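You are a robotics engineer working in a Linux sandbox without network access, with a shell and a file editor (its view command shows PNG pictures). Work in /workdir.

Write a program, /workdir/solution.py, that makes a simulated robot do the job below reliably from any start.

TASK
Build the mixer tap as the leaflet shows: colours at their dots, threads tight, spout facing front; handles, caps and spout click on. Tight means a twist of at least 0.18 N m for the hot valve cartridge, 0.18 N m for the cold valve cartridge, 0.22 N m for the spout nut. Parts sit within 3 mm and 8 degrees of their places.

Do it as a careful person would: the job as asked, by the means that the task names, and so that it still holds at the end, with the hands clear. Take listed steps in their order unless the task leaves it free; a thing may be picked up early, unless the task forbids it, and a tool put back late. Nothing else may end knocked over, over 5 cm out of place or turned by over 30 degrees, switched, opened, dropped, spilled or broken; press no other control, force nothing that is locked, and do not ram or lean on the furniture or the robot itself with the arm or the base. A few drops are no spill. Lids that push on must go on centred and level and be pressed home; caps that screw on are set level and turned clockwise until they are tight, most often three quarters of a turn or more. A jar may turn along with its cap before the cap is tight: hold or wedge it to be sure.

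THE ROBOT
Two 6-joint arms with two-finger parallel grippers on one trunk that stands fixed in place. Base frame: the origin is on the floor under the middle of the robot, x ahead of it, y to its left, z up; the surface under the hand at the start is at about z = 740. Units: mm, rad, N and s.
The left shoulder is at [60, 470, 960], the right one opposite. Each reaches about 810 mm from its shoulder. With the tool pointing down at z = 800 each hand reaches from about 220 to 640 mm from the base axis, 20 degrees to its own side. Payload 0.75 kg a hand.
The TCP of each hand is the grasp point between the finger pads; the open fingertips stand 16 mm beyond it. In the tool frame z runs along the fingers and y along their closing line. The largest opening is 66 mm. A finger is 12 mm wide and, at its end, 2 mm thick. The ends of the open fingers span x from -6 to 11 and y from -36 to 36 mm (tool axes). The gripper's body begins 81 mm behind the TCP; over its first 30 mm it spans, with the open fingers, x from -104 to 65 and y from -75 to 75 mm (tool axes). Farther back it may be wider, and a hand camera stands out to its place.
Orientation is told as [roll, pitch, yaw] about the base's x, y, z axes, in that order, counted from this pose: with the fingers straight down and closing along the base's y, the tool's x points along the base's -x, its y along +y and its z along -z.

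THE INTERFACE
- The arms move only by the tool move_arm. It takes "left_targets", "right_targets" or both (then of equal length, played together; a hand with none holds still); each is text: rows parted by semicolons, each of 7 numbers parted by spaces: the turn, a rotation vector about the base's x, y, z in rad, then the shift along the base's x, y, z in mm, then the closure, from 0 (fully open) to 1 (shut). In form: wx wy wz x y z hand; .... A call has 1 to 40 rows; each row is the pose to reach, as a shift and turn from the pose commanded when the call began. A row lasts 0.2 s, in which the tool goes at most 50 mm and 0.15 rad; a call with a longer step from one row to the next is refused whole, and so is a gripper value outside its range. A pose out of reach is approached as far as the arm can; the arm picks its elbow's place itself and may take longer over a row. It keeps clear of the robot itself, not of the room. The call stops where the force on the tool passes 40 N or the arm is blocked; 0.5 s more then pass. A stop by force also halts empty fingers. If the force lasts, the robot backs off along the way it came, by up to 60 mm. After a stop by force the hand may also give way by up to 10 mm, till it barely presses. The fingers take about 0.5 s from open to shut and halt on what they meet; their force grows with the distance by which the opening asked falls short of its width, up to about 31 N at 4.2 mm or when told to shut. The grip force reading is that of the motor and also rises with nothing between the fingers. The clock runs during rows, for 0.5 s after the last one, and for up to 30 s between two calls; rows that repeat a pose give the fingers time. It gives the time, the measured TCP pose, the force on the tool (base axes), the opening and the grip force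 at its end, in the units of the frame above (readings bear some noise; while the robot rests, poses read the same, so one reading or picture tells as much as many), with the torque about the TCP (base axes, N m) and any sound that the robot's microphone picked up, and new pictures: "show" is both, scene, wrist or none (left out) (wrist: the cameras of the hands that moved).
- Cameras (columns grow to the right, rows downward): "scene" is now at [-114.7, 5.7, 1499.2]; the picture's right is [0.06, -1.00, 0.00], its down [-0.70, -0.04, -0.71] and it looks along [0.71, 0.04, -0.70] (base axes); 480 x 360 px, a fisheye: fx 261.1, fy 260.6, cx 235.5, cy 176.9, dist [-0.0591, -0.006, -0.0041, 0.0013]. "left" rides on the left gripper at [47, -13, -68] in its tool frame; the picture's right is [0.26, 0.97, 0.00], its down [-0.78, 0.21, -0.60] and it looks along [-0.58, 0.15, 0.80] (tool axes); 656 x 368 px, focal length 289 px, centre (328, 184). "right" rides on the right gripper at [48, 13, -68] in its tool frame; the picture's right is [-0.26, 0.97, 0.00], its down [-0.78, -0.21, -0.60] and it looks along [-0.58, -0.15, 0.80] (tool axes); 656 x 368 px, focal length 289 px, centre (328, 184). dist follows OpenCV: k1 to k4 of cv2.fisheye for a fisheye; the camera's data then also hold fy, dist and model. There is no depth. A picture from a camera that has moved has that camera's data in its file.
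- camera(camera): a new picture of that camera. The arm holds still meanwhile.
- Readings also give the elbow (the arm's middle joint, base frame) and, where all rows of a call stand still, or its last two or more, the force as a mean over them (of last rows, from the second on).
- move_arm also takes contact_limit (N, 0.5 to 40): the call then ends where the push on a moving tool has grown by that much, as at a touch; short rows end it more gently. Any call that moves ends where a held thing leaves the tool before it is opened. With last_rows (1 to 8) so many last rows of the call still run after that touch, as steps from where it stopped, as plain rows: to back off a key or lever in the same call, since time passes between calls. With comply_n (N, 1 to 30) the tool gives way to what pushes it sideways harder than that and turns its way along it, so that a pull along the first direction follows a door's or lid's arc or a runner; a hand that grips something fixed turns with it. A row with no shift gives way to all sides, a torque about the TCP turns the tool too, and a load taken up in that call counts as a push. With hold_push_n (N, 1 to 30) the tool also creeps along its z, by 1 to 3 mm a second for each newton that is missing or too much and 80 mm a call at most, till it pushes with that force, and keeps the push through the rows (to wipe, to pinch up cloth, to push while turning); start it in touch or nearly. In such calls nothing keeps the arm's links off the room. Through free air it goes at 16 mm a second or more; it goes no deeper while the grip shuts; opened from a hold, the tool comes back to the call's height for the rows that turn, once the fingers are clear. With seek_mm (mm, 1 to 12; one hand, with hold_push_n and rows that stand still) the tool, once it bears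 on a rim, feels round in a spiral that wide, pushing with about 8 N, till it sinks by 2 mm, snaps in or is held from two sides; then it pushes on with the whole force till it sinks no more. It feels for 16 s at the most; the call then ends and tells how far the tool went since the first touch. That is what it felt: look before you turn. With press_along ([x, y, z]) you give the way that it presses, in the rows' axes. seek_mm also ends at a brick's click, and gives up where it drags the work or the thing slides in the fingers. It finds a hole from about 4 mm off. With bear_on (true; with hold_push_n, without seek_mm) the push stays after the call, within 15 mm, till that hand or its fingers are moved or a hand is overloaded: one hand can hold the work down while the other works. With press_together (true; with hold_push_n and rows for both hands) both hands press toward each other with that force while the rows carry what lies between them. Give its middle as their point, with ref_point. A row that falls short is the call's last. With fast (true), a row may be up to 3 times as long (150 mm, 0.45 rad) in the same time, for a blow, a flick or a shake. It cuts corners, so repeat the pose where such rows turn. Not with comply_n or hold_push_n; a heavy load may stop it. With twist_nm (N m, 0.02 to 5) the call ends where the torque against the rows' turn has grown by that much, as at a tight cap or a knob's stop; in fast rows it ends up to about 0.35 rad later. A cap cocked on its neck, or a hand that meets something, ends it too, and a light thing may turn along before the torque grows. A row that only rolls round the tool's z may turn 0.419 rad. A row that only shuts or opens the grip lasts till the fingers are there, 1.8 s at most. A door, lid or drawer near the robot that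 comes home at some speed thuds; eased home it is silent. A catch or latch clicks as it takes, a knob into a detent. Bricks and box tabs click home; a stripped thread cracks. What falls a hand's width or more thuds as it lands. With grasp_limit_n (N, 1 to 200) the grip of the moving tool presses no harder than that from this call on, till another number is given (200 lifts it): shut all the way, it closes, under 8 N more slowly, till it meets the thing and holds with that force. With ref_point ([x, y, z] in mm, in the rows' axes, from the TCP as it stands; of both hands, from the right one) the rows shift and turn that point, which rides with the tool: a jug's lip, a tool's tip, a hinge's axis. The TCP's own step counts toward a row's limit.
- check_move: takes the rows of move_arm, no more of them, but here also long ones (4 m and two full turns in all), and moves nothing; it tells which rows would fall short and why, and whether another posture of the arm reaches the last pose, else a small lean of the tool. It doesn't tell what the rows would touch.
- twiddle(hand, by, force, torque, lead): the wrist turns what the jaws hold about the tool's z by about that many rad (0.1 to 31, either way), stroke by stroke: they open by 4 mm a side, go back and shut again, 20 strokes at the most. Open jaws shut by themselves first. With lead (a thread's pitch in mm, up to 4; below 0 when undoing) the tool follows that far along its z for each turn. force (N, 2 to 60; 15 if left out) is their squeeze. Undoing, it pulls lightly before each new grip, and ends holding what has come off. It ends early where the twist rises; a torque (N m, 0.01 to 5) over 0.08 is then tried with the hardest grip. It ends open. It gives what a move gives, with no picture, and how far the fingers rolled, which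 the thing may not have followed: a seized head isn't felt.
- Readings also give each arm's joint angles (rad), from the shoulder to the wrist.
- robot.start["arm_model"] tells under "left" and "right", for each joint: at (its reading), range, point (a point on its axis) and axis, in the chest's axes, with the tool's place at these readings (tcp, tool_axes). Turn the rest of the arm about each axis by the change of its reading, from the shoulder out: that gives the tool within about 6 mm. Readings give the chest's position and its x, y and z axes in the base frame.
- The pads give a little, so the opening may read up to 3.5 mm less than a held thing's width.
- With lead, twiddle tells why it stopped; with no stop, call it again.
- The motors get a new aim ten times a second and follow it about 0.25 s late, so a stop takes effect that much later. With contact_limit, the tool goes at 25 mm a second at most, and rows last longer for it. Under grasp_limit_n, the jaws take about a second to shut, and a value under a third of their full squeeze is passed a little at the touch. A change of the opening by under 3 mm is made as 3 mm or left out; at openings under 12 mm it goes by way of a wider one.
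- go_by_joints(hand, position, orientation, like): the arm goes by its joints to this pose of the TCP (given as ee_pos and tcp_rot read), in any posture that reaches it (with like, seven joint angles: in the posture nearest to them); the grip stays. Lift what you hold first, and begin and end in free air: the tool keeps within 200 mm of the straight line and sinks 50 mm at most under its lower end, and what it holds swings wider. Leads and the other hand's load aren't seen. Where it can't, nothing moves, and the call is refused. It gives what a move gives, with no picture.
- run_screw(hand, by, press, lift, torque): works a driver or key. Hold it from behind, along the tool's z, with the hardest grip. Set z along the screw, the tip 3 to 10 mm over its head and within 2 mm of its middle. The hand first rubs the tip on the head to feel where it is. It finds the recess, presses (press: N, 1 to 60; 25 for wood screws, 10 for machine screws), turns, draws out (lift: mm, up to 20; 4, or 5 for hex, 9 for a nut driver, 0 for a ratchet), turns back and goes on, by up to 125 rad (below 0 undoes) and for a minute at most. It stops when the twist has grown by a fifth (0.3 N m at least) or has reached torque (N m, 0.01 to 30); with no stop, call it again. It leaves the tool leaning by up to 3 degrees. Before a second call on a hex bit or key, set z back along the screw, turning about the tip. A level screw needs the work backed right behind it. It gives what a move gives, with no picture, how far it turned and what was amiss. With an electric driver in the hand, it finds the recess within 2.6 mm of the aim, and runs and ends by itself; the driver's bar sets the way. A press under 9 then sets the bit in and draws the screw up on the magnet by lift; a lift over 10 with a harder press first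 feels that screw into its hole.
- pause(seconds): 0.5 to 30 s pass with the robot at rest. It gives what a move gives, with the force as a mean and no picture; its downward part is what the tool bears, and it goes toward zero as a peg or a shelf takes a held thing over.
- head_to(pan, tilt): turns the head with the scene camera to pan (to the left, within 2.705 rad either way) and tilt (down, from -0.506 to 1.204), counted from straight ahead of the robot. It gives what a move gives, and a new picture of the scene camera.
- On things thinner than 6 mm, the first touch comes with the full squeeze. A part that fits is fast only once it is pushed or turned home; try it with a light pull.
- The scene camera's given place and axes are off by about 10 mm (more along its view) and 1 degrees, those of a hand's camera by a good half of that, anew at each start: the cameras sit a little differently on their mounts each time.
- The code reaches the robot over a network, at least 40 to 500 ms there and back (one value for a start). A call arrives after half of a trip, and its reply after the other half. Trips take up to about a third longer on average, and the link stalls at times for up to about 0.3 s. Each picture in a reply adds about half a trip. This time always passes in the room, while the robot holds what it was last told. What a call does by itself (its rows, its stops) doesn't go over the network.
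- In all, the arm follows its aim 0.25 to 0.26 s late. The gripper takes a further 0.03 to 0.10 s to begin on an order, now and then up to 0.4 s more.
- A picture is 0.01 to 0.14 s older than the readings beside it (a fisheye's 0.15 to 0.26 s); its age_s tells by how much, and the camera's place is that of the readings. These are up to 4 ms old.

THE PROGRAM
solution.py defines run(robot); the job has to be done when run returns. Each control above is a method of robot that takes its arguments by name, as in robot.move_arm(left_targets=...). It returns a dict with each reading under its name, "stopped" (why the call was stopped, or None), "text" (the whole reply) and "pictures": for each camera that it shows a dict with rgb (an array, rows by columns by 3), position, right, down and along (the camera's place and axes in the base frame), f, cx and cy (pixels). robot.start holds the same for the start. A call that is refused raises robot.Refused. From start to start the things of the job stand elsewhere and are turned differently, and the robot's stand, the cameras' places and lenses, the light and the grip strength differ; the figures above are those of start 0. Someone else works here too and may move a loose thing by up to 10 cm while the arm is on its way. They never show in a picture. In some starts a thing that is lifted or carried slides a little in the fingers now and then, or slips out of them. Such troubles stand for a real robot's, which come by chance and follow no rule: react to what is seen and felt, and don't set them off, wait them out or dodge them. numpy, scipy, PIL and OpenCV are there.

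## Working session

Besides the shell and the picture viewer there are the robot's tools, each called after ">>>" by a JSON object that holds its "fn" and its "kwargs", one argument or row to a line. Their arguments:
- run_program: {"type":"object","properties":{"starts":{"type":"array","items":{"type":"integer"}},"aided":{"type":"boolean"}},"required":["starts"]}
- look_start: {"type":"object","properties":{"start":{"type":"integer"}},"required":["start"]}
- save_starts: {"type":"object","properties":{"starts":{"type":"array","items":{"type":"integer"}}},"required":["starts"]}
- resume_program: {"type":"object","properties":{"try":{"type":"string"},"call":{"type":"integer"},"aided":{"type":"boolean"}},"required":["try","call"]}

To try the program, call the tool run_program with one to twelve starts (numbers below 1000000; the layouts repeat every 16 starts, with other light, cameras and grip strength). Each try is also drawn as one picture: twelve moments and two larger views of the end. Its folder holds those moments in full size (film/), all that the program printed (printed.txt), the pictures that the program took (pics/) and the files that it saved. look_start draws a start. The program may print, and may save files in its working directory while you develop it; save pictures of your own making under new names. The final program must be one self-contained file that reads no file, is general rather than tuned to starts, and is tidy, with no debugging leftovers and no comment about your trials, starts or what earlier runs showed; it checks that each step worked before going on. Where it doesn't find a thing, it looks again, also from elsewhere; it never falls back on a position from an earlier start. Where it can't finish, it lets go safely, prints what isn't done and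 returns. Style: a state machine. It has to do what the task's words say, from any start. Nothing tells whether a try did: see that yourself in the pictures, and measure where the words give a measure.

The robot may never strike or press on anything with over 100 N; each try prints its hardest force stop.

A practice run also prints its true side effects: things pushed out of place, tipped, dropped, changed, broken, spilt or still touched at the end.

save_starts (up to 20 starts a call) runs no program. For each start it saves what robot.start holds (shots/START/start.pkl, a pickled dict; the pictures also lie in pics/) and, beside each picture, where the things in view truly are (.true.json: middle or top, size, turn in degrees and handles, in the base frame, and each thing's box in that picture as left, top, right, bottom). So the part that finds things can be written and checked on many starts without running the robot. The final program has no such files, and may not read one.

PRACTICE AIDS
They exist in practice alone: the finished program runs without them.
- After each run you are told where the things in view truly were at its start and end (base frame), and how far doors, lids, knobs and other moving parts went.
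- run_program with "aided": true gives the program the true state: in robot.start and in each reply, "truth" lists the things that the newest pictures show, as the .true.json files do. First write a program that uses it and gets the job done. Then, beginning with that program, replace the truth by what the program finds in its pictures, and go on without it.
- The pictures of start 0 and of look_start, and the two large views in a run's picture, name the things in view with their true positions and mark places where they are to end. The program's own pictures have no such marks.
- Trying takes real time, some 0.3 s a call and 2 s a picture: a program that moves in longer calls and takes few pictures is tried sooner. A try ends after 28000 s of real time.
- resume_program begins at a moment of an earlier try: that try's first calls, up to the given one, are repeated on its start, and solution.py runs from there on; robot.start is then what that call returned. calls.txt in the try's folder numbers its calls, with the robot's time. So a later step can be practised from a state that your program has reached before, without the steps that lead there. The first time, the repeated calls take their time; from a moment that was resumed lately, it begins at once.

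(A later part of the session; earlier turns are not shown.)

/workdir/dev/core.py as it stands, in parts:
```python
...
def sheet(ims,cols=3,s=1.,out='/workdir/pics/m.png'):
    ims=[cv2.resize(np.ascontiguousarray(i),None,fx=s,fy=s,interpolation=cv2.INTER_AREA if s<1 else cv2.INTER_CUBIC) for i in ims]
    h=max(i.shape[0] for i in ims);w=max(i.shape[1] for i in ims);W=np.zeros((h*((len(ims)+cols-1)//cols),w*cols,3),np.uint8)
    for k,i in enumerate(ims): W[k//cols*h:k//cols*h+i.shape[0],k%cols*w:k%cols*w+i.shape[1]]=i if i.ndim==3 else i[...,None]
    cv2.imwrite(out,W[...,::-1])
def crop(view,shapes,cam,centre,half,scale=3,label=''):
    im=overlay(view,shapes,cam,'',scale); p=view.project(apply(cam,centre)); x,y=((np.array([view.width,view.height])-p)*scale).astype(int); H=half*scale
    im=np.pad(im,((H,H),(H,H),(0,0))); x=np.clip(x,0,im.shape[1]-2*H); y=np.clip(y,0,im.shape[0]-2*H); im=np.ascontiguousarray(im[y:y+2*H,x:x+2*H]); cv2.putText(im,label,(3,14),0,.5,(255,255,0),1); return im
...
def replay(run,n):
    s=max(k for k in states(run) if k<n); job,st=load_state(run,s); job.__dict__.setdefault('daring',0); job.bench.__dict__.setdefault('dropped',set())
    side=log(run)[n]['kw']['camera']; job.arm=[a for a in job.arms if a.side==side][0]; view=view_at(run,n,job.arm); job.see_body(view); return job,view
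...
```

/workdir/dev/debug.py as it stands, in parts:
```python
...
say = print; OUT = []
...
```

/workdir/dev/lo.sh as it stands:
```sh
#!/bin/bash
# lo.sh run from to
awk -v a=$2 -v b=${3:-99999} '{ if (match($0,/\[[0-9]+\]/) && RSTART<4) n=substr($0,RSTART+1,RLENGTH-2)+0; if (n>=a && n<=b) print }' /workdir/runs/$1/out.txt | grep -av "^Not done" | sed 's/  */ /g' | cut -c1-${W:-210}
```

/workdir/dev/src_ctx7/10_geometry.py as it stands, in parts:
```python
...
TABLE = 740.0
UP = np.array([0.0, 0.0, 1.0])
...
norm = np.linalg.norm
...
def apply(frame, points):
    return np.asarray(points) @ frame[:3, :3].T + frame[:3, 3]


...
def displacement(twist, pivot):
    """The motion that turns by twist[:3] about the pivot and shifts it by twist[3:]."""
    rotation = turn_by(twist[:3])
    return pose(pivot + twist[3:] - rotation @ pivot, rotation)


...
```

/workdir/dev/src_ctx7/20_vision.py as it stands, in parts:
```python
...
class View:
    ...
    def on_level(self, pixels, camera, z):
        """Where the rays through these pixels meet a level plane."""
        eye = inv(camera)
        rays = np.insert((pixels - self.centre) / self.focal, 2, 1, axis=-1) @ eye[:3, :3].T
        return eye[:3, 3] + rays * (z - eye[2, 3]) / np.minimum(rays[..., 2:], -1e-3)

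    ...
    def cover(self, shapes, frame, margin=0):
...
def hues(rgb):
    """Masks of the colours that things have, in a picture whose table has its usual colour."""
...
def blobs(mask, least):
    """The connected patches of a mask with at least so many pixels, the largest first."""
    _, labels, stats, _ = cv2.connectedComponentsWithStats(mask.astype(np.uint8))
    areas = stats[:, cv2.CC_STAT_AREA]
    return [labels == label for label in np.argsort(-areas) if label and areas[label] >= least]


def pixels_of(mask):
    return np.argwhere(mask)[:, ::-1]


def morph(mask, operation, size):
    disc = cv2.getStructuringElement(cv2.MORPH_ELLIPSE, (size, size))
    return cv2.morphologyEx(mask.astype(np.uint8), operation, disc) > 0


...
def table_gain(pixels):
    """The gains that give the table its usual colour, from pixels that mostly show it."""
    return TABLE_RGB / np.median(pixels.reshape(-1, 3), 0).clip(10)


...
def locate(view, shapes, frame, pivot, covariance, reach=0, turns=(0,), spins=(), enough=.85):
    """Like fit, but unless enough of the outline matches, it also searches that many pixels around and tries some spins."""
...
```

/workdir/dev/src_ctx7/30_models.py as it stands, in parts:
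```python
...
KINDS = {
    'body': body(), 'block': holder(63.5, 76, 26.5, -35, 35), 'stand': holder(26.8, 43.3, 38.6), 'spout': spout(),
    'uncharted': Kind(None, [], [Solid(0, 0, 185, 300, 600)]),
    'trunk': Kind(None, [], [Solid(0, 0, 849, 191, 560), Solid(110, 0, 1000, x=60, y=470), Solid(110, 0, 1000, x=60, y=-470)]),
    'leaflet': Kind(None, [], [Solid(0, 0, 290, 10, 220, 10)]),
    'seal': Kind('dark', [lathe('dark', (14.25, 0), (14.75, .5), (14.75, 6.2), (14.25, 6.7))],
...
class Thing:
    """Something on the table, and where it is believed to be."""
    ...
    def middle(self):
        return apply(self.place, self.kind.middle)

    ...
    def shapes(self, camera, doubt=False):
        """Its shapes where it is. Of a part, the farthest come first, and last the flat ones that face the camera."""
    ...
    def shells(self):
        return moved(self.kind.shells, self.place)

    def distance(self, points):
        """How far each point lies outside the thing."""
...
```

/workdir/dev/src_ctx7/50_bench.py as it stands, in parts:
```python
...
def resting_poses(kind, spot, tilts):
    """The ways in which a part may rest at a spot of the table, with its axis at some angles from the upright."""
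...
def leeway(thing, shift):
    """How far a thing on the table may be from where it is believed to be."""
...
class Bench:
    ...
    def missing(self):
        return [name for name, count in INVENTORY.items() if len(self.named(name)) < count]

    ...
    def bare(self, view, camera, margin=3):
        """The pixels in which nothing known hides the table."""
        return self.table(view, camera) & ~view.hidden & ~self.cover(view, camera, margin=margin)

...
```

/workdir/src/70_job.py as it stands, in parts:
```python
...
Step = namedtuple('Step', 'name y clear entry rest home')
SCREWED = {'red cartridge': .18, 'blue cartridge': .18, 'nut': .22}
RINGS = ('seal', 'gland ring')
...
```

View /workdir/pics/m1.png

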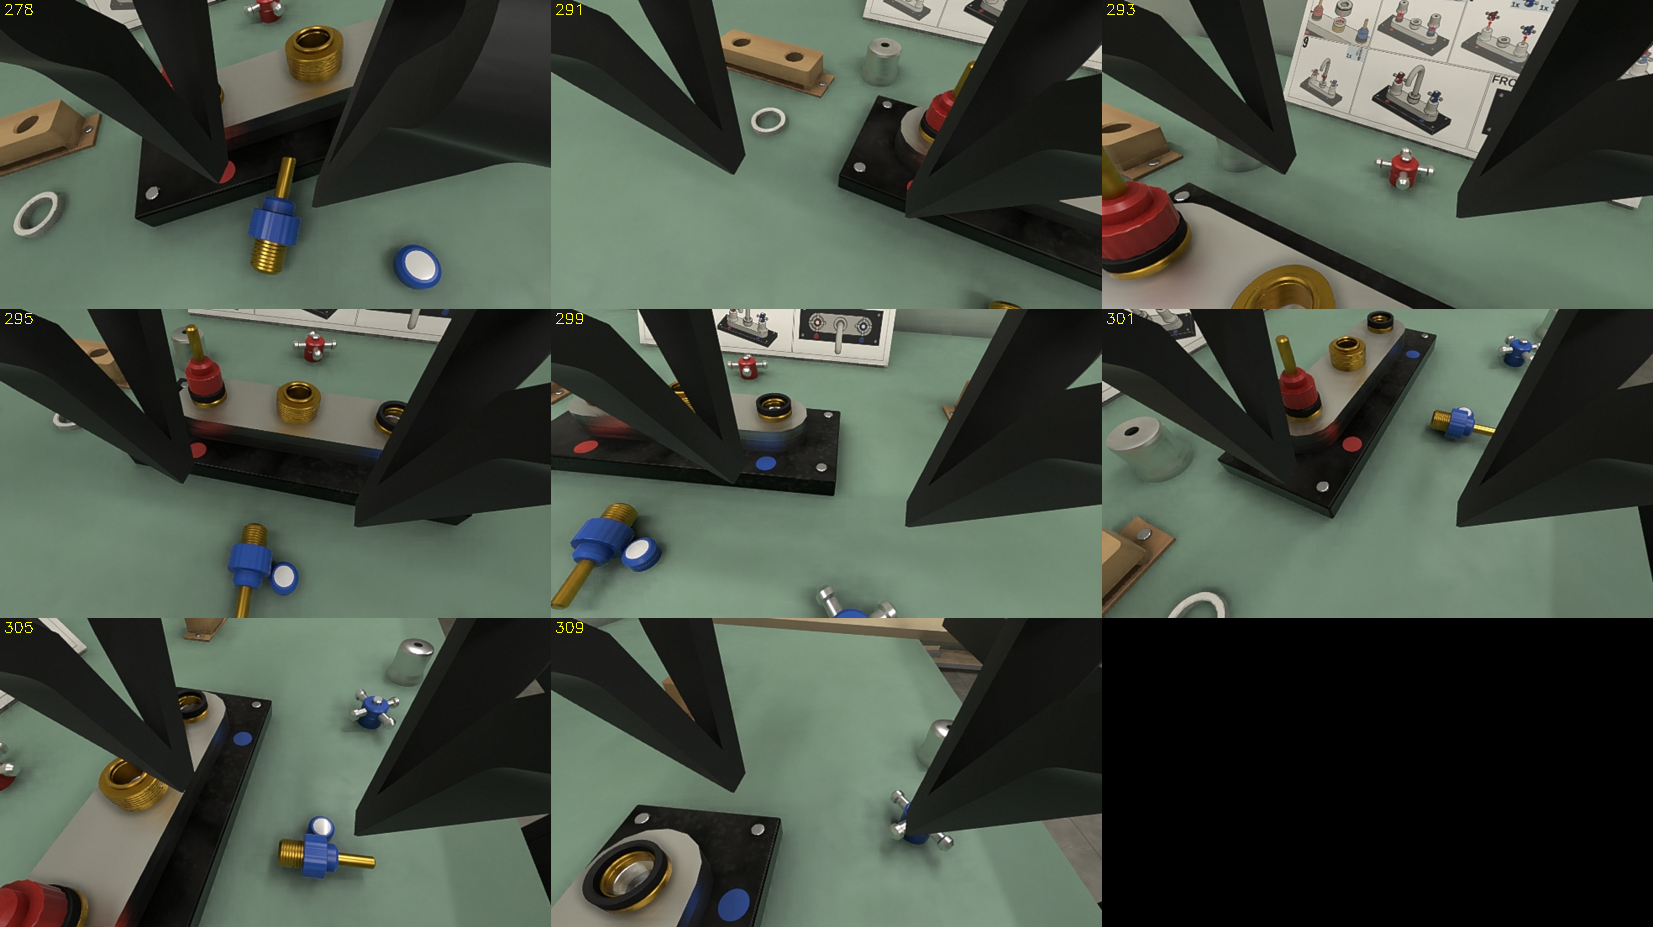

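View /workdir/pics/m.png

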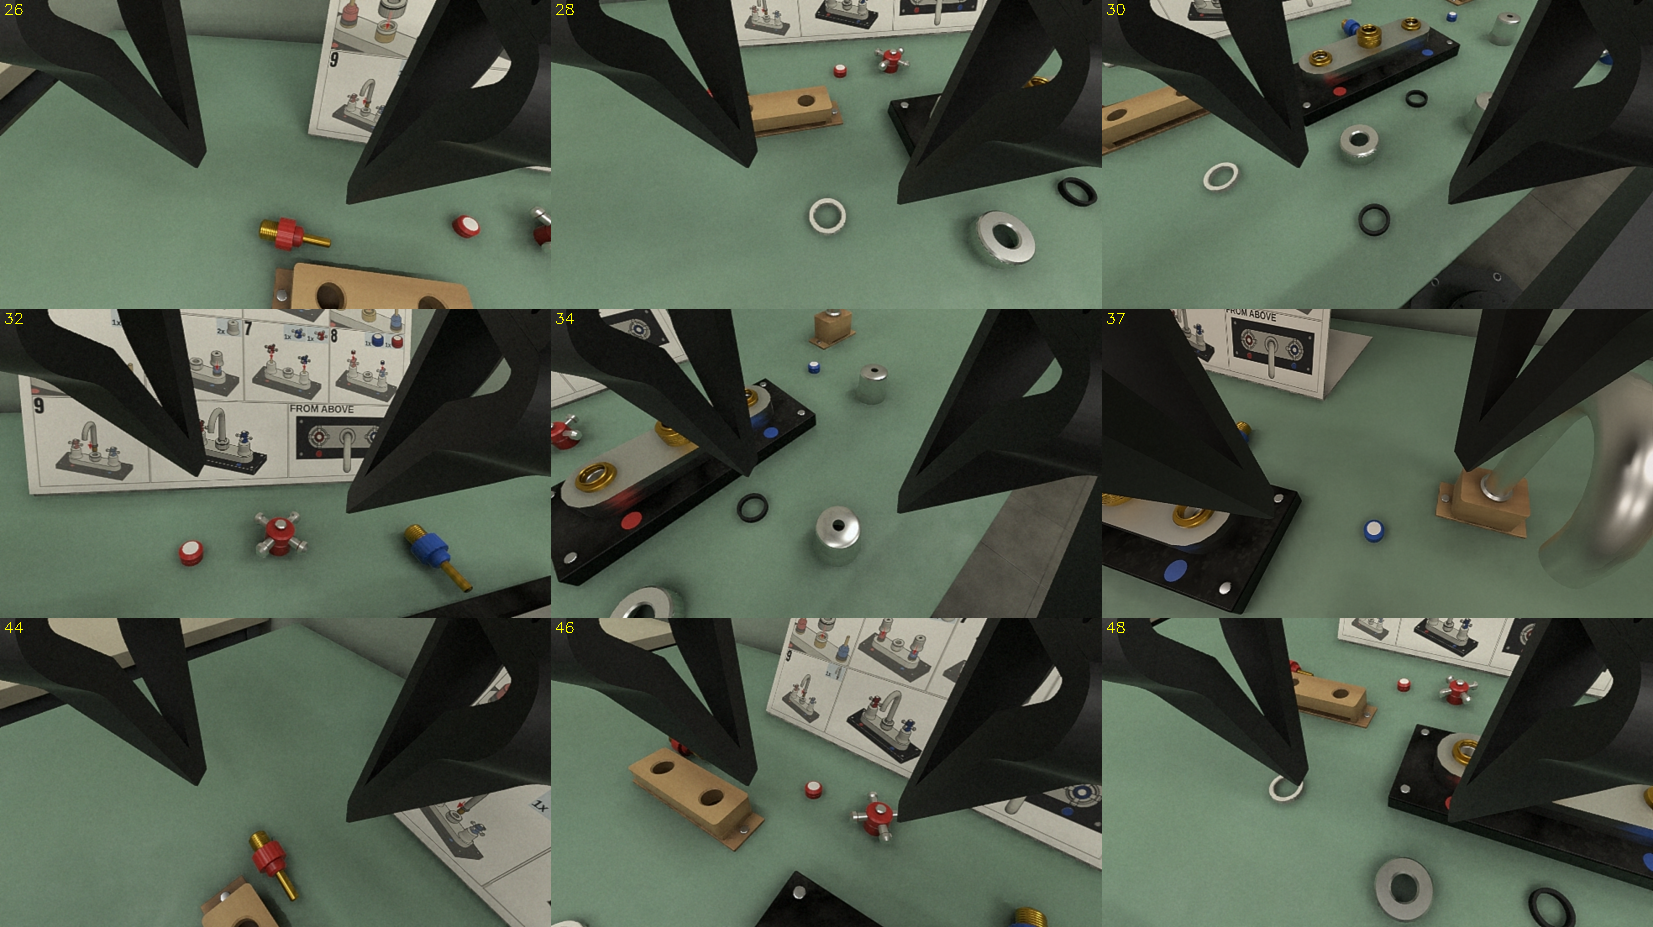

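```bash
cd /workdir; cat > dev/t80.py <<'EOF'
from core import *
import core
def dbg(run,n):
    job,view=replay(run,n); b=job.bench; cam=job.arm.camera
    say(run,n,'missing',b.missing(),'dropped',b.dropped)
    free=b.bare(view,cam,5); masks=hues(view.rgb*table_gain(view.rgb[free]))
    ims=[]
    for hue in 'red','blue':
        for blob in blobs(morph(masks[hue]&free,cv2.MORPH_CLOSE,5),40)[:8]:
            name=hue+' cartridge'
            if name not in b.missing(): continue
            blob=blob&free; pixels=pixels_of(blob); spot=view.on_level((pixels.min(0)+pixels.max(0))/2,cam,TABLE+13)-13*UP
            R=[]
            for place in resting_poses(KINDS[name],spot,[90]):
                t=Thing(name,place); m=locate(view,t.shapes(cam),cam,t.middle,leeway(t,6),0); t.place=displacement(m.twist,t.middle)@place
                area=view.cover(t.shells(),cam,2)
                whole=not (area&view.hidden).any() and not area[[0,-1]].any() and not area[:,[0,-1]].any()
                ap=min((float(o.distance(t.middle[None])[0]),o.name) for o in b.things)
                R.append((m.share,area[blob].mean(),whole,ap,t))
            R.sort(key=lambda r:-r[0]); say(hue,blob.sum(),spot.round(),norm(apply(cam,spot)).round(),[(round(r[0],2),round(r[1],2),r[2],r[3]) for r in R[:2]])
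            ims.append(crop(view,R[0][4].shapes(cam),cam,R[0][4].middle,70,3,f'{n}'))
    im=view.rgb.copy(); im[~free]*=.5; ims.append(im[::-1,::-1].clip(0,255).astype(np.uint8))
    return ims
ims=[]
for r,n in [('050_start32',295),('050_start32',305),('050_start35',26),('050_start35',44),('050_start35',46)]: ims+=dbg(r,n)
sheet(ims,4,.65)
EOF
cd dev && python t80.py; cd ..; W=170 dev/lo.sh 050_start33 295 325 | grep -av "fit see_body"; W=170 dev/lo.sh 050_start37 20 210 | grep -a "found\|SURVEY\|FETCH"
```

```text
050_start32 295 missing ['blue cartridge'] dropped {'blue cartridge', 'red cartridge'}
blue 1673 [389.  99. 740.] 180.0 [(np.float64(0.53), np.float64(0.99), False, (8.323499436106317, 'blue cap')), (np.float64(0.19), np.float64(0.94), True, (10.882128292419777, 'blue cap'))]
blue 188 [388.  72. 740.] 179.0 [(np.float64(0.17), np.float64(1.0), True, (7.698233696828218, 'blue cap')), (np.float64(0.16), np.float64(1.0), True, (6.65871262117395, 'blue cap'))]
050_start32 305 missing ['blue cartridge'] dropped {'blue cartridge', 'red cartridge'}
blue 993 [387. 104. 740.] 181.0 [(np.float64(0.36), np.float64(1.0), True, (10.529882787483075, 'blue cap')), (np.float64(0.27), np.float64(1.0), True, (5.729005839896299, 'blue cap'))]
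050_start35 26 missing ['seal', 'gland ring', 'nut', 'shroud', 'red cartridge', 'red handle', 'red cap', 'blue cartridge', 'blue handle', 'blue cap'] dropped set()
red 994 [617. 380. 740.] 238.0 [(np.float64(0.28), np.float64(0.94), True, (30.36318927587701, 'block')), (np.float64(0.28), np.float64(0.95), True, (29.25978548953361, 'block'))]
red 365 [644. 223. 740.] 295.0 [(np.float64(0.17), np.float64(1.0), True, (52.74521724286177, 'block')), (np.float64(0.17), np.float64(1.0), True, (54.08517380538982, 'block'))]
red 344 [645. 158. 740.] 334.0 [(np.float64(0.22), np.float64(1.0), False, (84.01984384023709, 'body')), (np.float64(0.21), np.float64(1.0), False, (75.1948152294805, 'leaflet'))]
050_start35 44 missing ['seal', 'gland ring', 'nut', 'shroud', 'red cartridge', 'red handle', 'red cap', 'blue cartridge', 'blue handle', 'blue cap'] dropped set()
red 1152 [616. 382. 740.] 233.0 [(np.float64(0.39), np.float64(1.0), True, (29.42672390407236, 'block')), (np.float64(0.27), np.float64(0.98), True, (31.612835085671335, 'block'))]
050_start35 46 missing ['seal', 'gland ring', 'nut', 'shroud', 'red cartridge', 'red handle', 'red cap', 'blue cartridge', 'blue handle', 'blue cap'] dropped set()
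red 810 [640. 141. 740.] 250.0 [(np.float64(0.35), np.float64(0.97), False, (74.15015429386933, 'leaflet')), (np.float64(0.23), np.float64(0.98), False, (84.14367958222807, 'leaflet'))]
red 193 [634. 211. 740.] 261.0 [(np.float64(0.18), np.float64(1.0), True, (62.637247637782615, 'block')), (np.float64(0.16), np.float64(1.0), True, (60.14869115489094, 'block'))]
blue 91 [612.  21. 740.] 255.0 [(np.float64(0.09), np.float64(1.0), False, (45.679872980840955, 'body')), (np.float64(0.06), np.float64(1.0), False, (45.230383374870556, 'body'))]
 [296] fit see_part 0.63 116 r[0.1 0. 0.3] t[-0.7 0.3 0.6]
 [296] found [] 0.0
 [300] fit see_part 0.79 74 r[ 0. -0. 0.1] t[0.1 2.1 0.2]
 [300] found [] 0.0
 [302] fit see_part 0.98 88 r[0. 0. 0.1] t[-0.2 0.3 0.2]
 [302] found [] 0.0
 [304] found [] 0.0
 [306] found [] 0.0
 [309] found [] 0.6
 [311] fit see_part 0.96 24 r[0. 0. 1.1] t[-1. -0.8 -0. ]
 [311] found [] 0.0
 [313] fit see_part 0.85 18 r[-0.1 -0.3 0. ] t[ 0.7 -3.6 0.7]
 [313] found [] 0.0
 [317] found [] 0.0
 [319] found [] 0.0
 [321] fit see_part 0.77 44 r[ 0. -0. -1.1] t[1.4 0.5 0. ]
 [321] found [] 0.0
 [323] found [] 0.0
SURVEY: the blue cartridge was not found
[323] t=676 RECOVER blue cartridge
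[325] t=680 SURVEY blue cartridge
 [22] found [] 0.2
[22] t=50 SURVEY seal
 [26] found [('red cap', [542.0, 526.0, 745.0])] 0.7
 [28] found [('red handle', [651.0, 389.0, 759.0])] 1.4
 [30] found [('seal', [302.0, 207.0, 744.0]), ('seal', [310.0, 268.0, 744.0])] 1.6
 [32] found [('blue cartridge', [652.0, 165.0, 753.0]), ('blue cap', [636.0, 89.0, 745.0])] 1.7
 [34] found [('shroud', [379.0, 101.0, 766.0]), ('gland ring', [578.0, 44.0, 744.0])] 0.7
 [36] found [('nut', [309.0, 85.0, 753.0])] 1.0
 [39] found [('shroud', [474.0, -106.0, 766.0])] 0.2
 [41] found [('blue handle', [337.0, -140.0, 759.0])] 0.6
 [44] found [] 0.8
 [46] found [] 0.8
 [48] found [] 0.0
 [50] found [] 0.7
 [52] found [] 0.0
 [54] found [] 0.0
 [56] found [] 0.0
 [58] found [] 0.7
 [60] found [] 0.0
 [62] found [] 0.0
 [64] found [] 0.0
 [66] found [] 0.0
 [68] found [] 0.0
 [70] found [] 0.0
[70] t=160 FETCH seal
[87] t=196 FETCH seal
[110] t=247 FETCH seal
[133] t=292 FETCH seal
[156] t=335 SURVEY red cartridge
 [160] found [] 0.0
 [162] found [] 0.7
 [164] found [] 0.0
 [166] found [] 0.6
 [168] found [] 0.7
 [170] found [] 0.0
 [172] found [] 0.7
 [174] found [] 0.0
 [176] found [] 0.0
 [178] found [] 0.0
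 [180] found [] 0.0
 [182] found [] 0.7
 [184] found [] 0.0
 [186] found [] 0.0
 [188] found [] 0.0
 [190] found [] 0.0
 [192] found [] 0.0
 [194] found [] 0.0
SURVEY: the red cartridge was not found
[196] t=409 SURVEY red cartridge
 [200] found [] 0.0
 [202] found [] 0.6
 [204] found [] 0.0
 [206] found [('red cartridge', [344.0, 340.0, 753.0])] 0.6
[206] t=435 FETCH red cartridge
FETCH: the red cartridge is not where it was
[210] t=447 SURVEY red cartridge
```

View /workdir/pics/m.png

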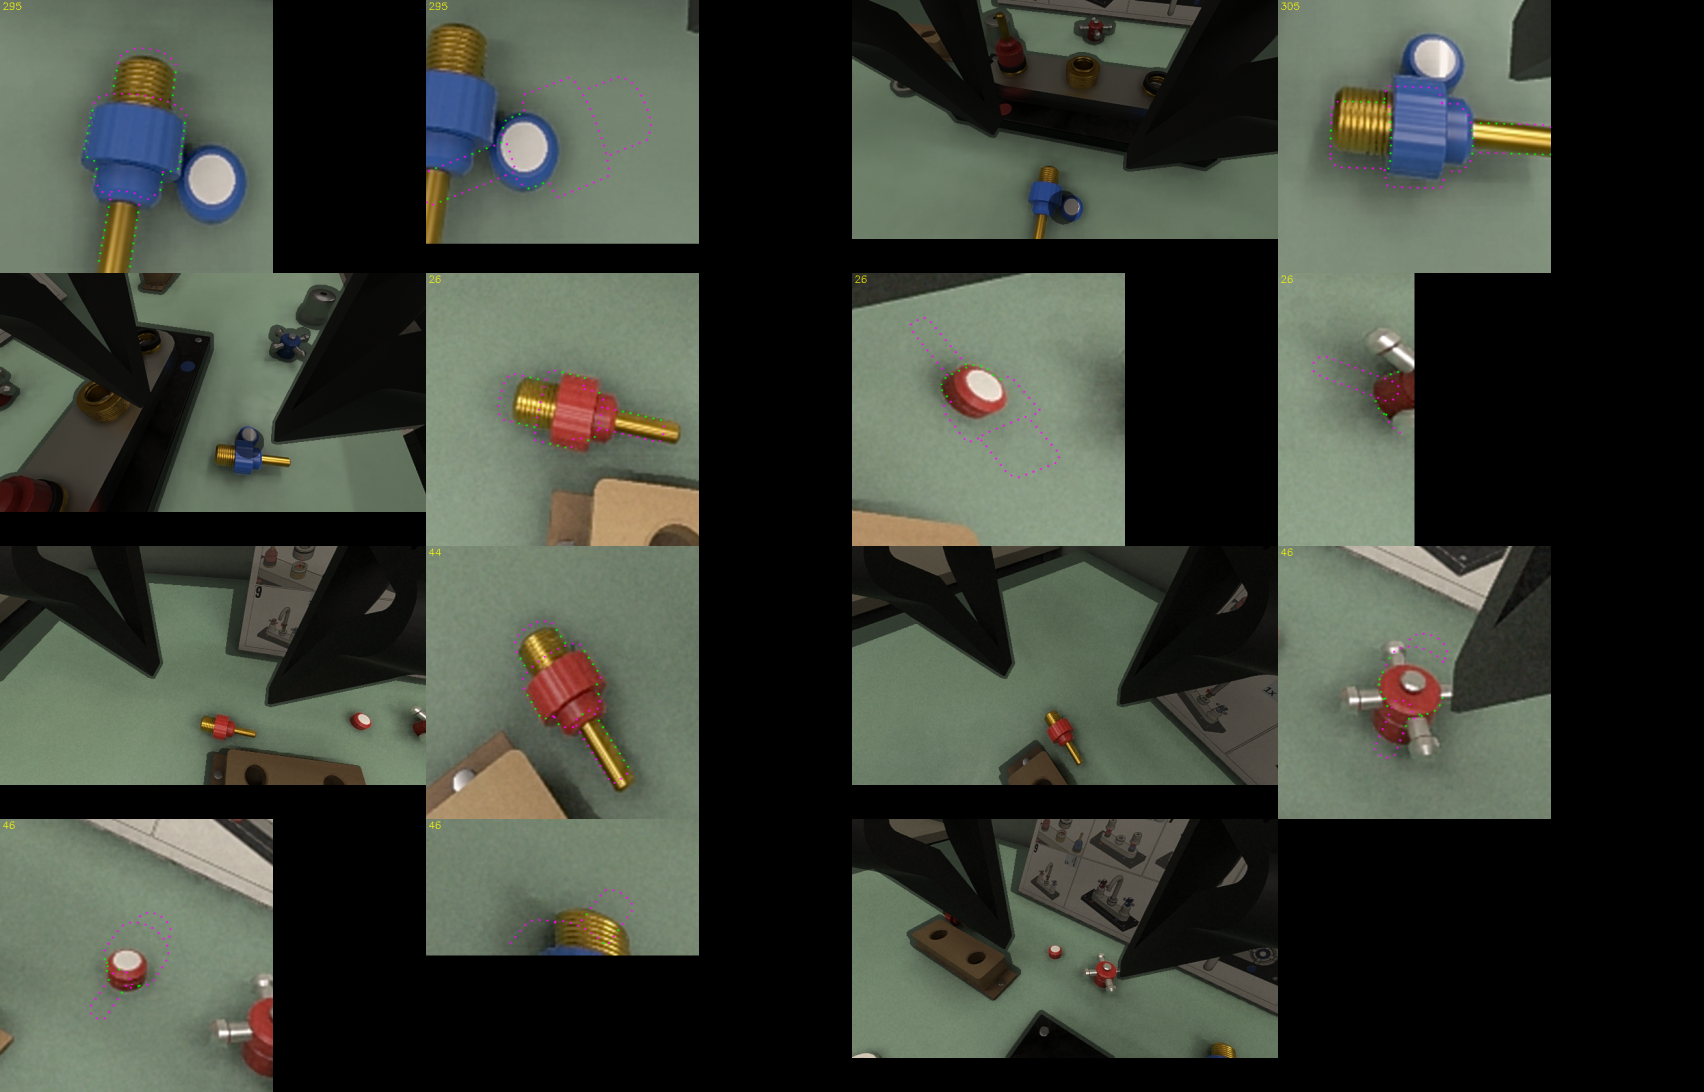

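```bash
cd /workdir; W=150 dev/lo.sh 050_start38 60 215 | grep -av "fit see_body"
```

```text
 [64] come miss [-0.9 0. -2.4] a0.7
 [65] close w 14.5
[66] t=177 CARRY seal
 [68] fit see_held 1.00 31 r[-0. -4. -1.3] t[-2.6 0.3 2.9]
[68] t=180 INSERT seal
 [71] come foot [ 0.2 -0.5 55.1] tilt 0.6
 [72] fit see_held 0.87 27 r[-0. -2.5 -1.2] t[-2.2 0.2 2. ]
 [72] sink foot [-0.3 -0.2 55.3] tilt 0.2
 [74] settle foot [ 0.2 0.3 52. ] tilt 0.4
 [76] sink foot [ 0.9 -0.3 49.7] tilt 0.5
[76] t=188 RELEASE seal
[79] t=193 INSPECT seal
 [81] fit measure 0.71 30 r[ 0.6 -0.9 0. ] t[-0.5 0.4 1.2]
 [83] fit measure 0.69 29 r[ 0.6 -0.1 -0. ] t[-0. 2.1 -2.3]
 measured seal (array([ 0.8, -1.4, -0. ]), array([ 0.5, 1.6, -2. ]))
 truth [('valve seal', [496.0, 80.0, 791.0], 23, -110.0)]
[83] t=200 NUDGE seal
 [93] come miss [-0.8 0.1 -0.2] a0.4
[96] t=223 INSPECT seal
 [98] fit measure 0.67 28 r[ 0.2 -1. -0. ] t[-0.1 -0.1 0.6]
 [100] fit measure 0.64 27 r[ 0.5 0. -0. ] t[-0.1 2.2 -1.6]
 measured seal (array([-0. , -1.4, -0. ]), array([ 0.6, 1.1, -2.2]))
 truth [('valve seal', [496.0, 79.0, 791.0], 20, -117.0)]
[100] t=229 NUDGE seal
 [105] come miss [-0.2 -0.3 -1.8] a0.6
[108] t=246 INSPECT seal
 [110] fit measure 0.71 30 r[ 0.3 -1.1 -0. ] t[-0.4 -0. 1.1]
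 [112] fit measure 0.58 25 r[ 0.1 -0.1 0. ] t[ 0. 2.5 -1.2]
 [114] fit measure 0.67 28 r[-0.2 -0.3 -0. ] t[-0.6 -0.2 0.8]
 measured seal (array([ 0.1, -0.7, -0. ]), array([-0.6, -0. , 1.2]))
 truth [('valve seal', [573.0, 165.0, 743.0], 0, -28.0), ('valve seal', [496.0, 79.0, 791.0], 21, -120.0)]
[114] t=256 CHOOSE seal
 plan left 3.7 at [587. 178. 744.] pick h-40 l10 put h-60 l10 to [380. 0. 740.] cpu 2.3
[114] t=256 FETCH seal
 [116] fit see_part 1.00 53 r[ 0. -0. -0.] t[ 0.2 -0.6 0.1]
 [120] come miss [-0.4 -0.9 -2. ] a0.8
 [121] close w 14.5
[122] t=271 LAY_DOWN seal
 [124] fit see_held 1.00 32 r[ 0. -2.9 0.3] t[-0.7 0.2 2. ]
 [126] come miss [0.1 0. 0.9] a0.5
 [127] sink miss [-0.5 1.2 -1.3] a0.3
[130] t=283 CHOOSE seal
 plan right 0.4 at [380. 0. 744.] pick h50 l10 put h40 l10 to [506. -64. 790.] cpu 1.3
[130] t=283 FETCH seal
 [135] fit see_part 0.69 37 r[ 0. -0. -3.1] t[4.3 1.2 0.2]
 [135] fit see_part 1.00 57 r[ 0. 0. -0.] t[-0.8 0.5 0. ]
 [138] come miss [-0.6 0.1 -0.4] a0.3
 [139] close w 14.8
[140] t=314 CARRY seal
 [142] fit see_held 0.93 27 r[-0.1 -0.9 -0.4] t[-1.1 -0.5 2.1]
[142] t=317 INSERT seal
 [145] come foot [-1.2 -1.5 50.9] tilt 0.1
 [146] fit see_held 0.90 26 r[-0. -0.8 -0.4] t[-1. -0.5 1.9]
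 [146] sink foot [-1. -1.4 50.9] tilt 0.1
 [148] settle foot [-0.4 0.2 51.7] tilt 0.3
 [150] sink foot [ 0.7 -0.4 49.3] tilt 0.2
[150] t=325 RELEASE seal
[153] t=330 INSPECT seal
 [155] fit measure 0.98 40 r[ 0.1 -0.1 -0. ] t[ 0.4 -0.2 -0.6]
 [157] fit measure 1.00 42 r[-0.1 0.1 -0. ] t[ 0.1 0. -0.1]
 measured seal (array([-0.1, -0.2, -0. ]), array([ 0.4, -0.1, -0.7]))
 truth [('valve seal', [490.0, -76.0, 790.0], 0, -60.0), ('valve seal', [496.0, 79.0, 791.0], 21, -120.0)]
[157] t=337 CHOOSE red cartridge
 plan left 3.2 at [318. 111. 753.] pick h42 l-19 put h-10 l70 to [506. 88. 783.] cpu 1.5
[157] t=337 FETCH red cartridge
 [160] fit see_part 0.98 104 r[-0.9 0.9 -0.2] t[ 0.8 0.1 -0.4]
 [163] come miss [ 0.9 0.1 -0.7] a0.2
 [164] close w 25.5
[165] t=362 CARRY red cartridge
 [167] fit see_held 0.94 119 r[-0.2 -0.7 0.1] t[ 0.1 -0.1 -0.1]
[167] t=366 INSERT red cartridge
 [171] come foot [-0.4 0.3 57.7] tilt 0.3
 [172] fit see_held 0.87 108 r[-0.2 -0.3 0. ] t[ 0. -0.1 -0.1]
 [174] sink foot [-1. -0.9 54.8] tilt 0.6
 [176] settle foot [-0.1 -0.4 54.3] tilt 0.1
 [182] sink foot [ 1.2 -0.3 52. ] tilt 0.3
INSERT: the red cartridge does not go in
[182] t=383 RECOVER red cartridge
[183] t=385 CARRY red cartridge
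 [185] fit see_held 0.91 111 r[-0.1 3.2 -0.1] t[-0.2 -0.1 -0.3]
[185] t=388 INSERT red cartridge
 [189] come foot [-0.3 0.1 58.4] tilt 0.9
 [190] fit see_held 0.95 116 r[-0.1 3.3 -0.1] t[-0.4 -0.1 -0.3]
 [192] sink foot [-0.4 -0.5 54. ] tilt 0.5
 [195] settle foot [ 0.5 -0.1 53. ] tilt 0.2
 [197] sink foot [ 1.2 -0.1 52.9] tilt 0.6
INSERT: the red cartridge does not go in
[197] t=401 RECOVER red cartridge
[198] t=403 CARRY red cartridge
 [200] fit see_held 0.91 112 r[0. 3.2 0.2] t[-0.5 -0. -0.3]
[200] t=406 INSERT red cartridge
 [204] come foot [-0.3 0.1 57.7] tilt 0.5
 [205] fit see_held 0.95 117 r[ 0. 3.2 -0. ] t[-0.6 -0.1 -0.3]
 [206] sink foot [ 0.1 -0.3 55.6] tilt 0.5
 [207] settle foot [ 0.2 0.2 54.5] tilt 0.2
 [210] sink foot [ 0.8 -1.1 53.4] tilt 1.0
INSERT: the red cartridge does not go in
[210] t=418 RECOVER red cartridge
[211] t=420 CARRY red cartridge
 [213] fit see_held 0.91 111 r[-0. 3.3 0.2] t[-0.7 -0. -0.3]
[213] t=422 INSERT red cartridge
```

```bash
cd /workdir; python dev/sh.py 050_start38 68_1 68_0 72_0 72_1 81_1 83_1 98_1 100_1 110_1 -c 3 -s 1 --crop 400,60,960,420; grep -a "" runs/050_start38/out.txt | sed -n '/\[6[0-9]\]/p' | cut -c1-200 | head -20
```

```text
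9 (1080, 1680, 3)
  [64] come miss [-0.9  0.  -2.4] a0.7
  [65] close w 14.5
[66] t=177 CARRY seal
  [68] fit see_held 1.00 31 r[-0.  -4.  -1.3] t[-2.6  0.3  2.9]
  [68] fit see_body 0.94 345 r[ 0.   0.1 -0.1] t[0.  0.  0.8]
[68] t=180 INSERT seal
```

View /workdir/pics/m.png

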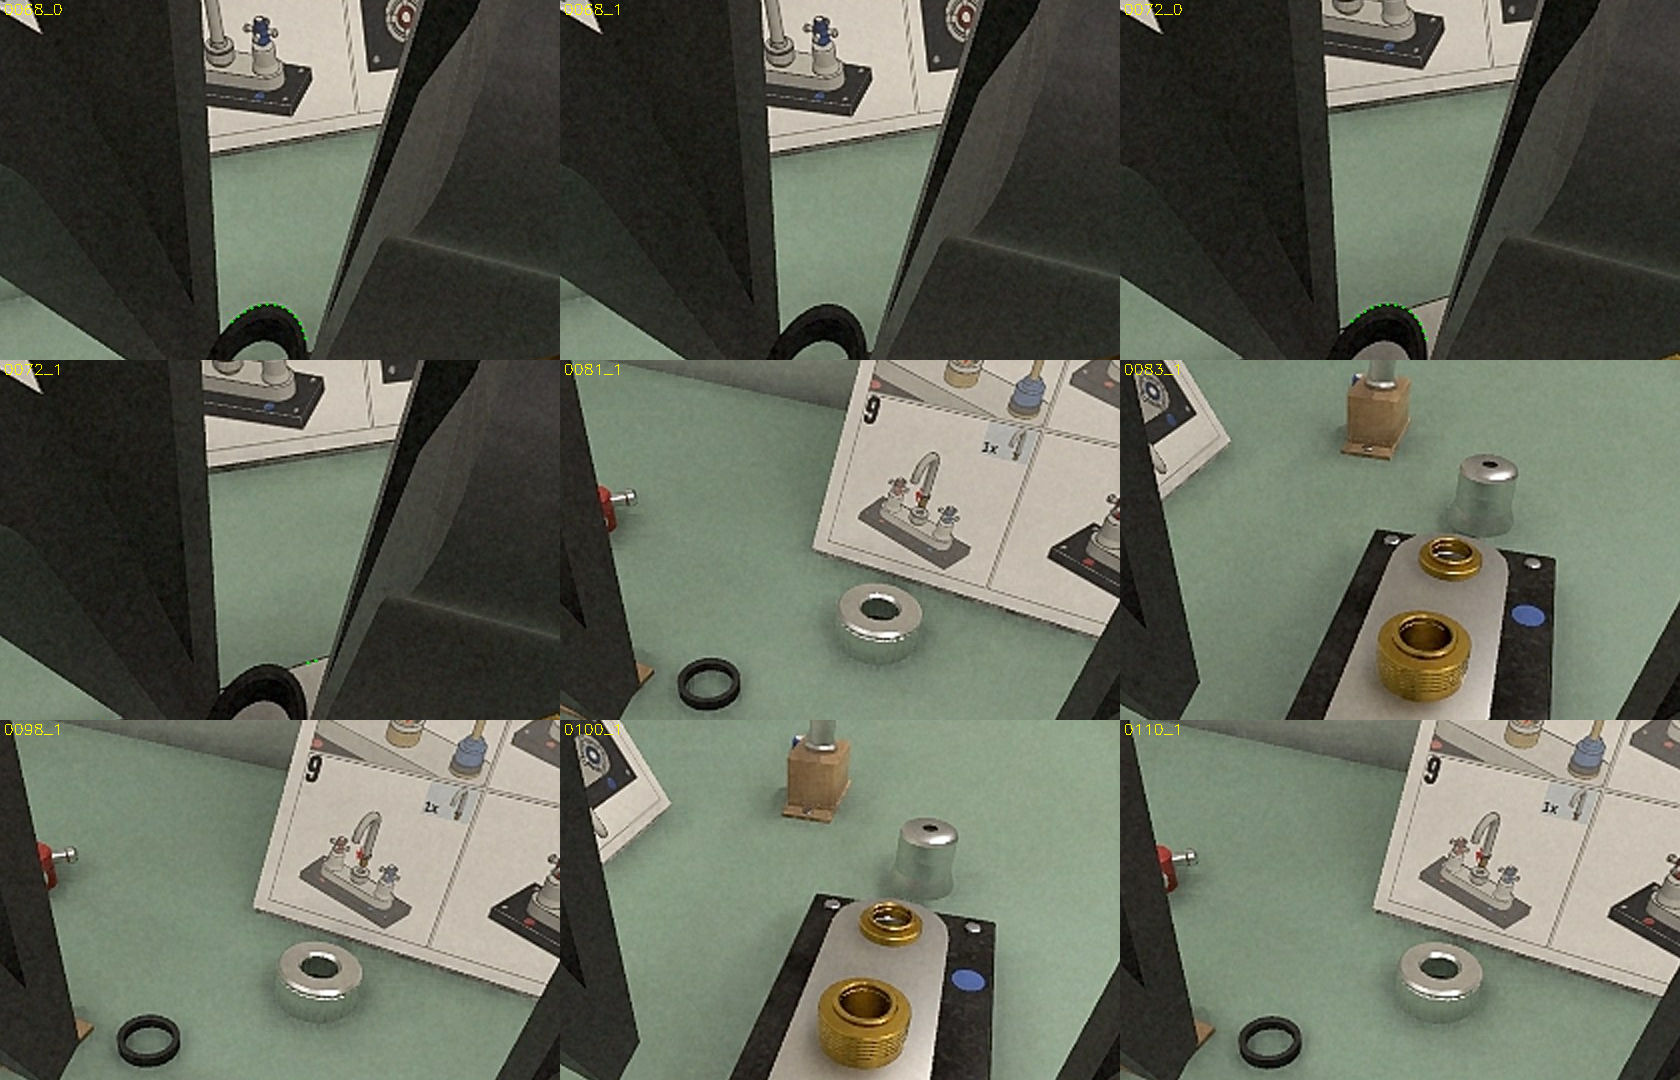

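```bash
cd /workdir; python dev/sh.py 050_start38 68_0 72_0 81_1 83_1 98_1 100_1 110_1 114_1 146_0 -c 3 -s 1.4 --crop 480,340,860,600
```

```text
9 (1092, 1596, 3)
```

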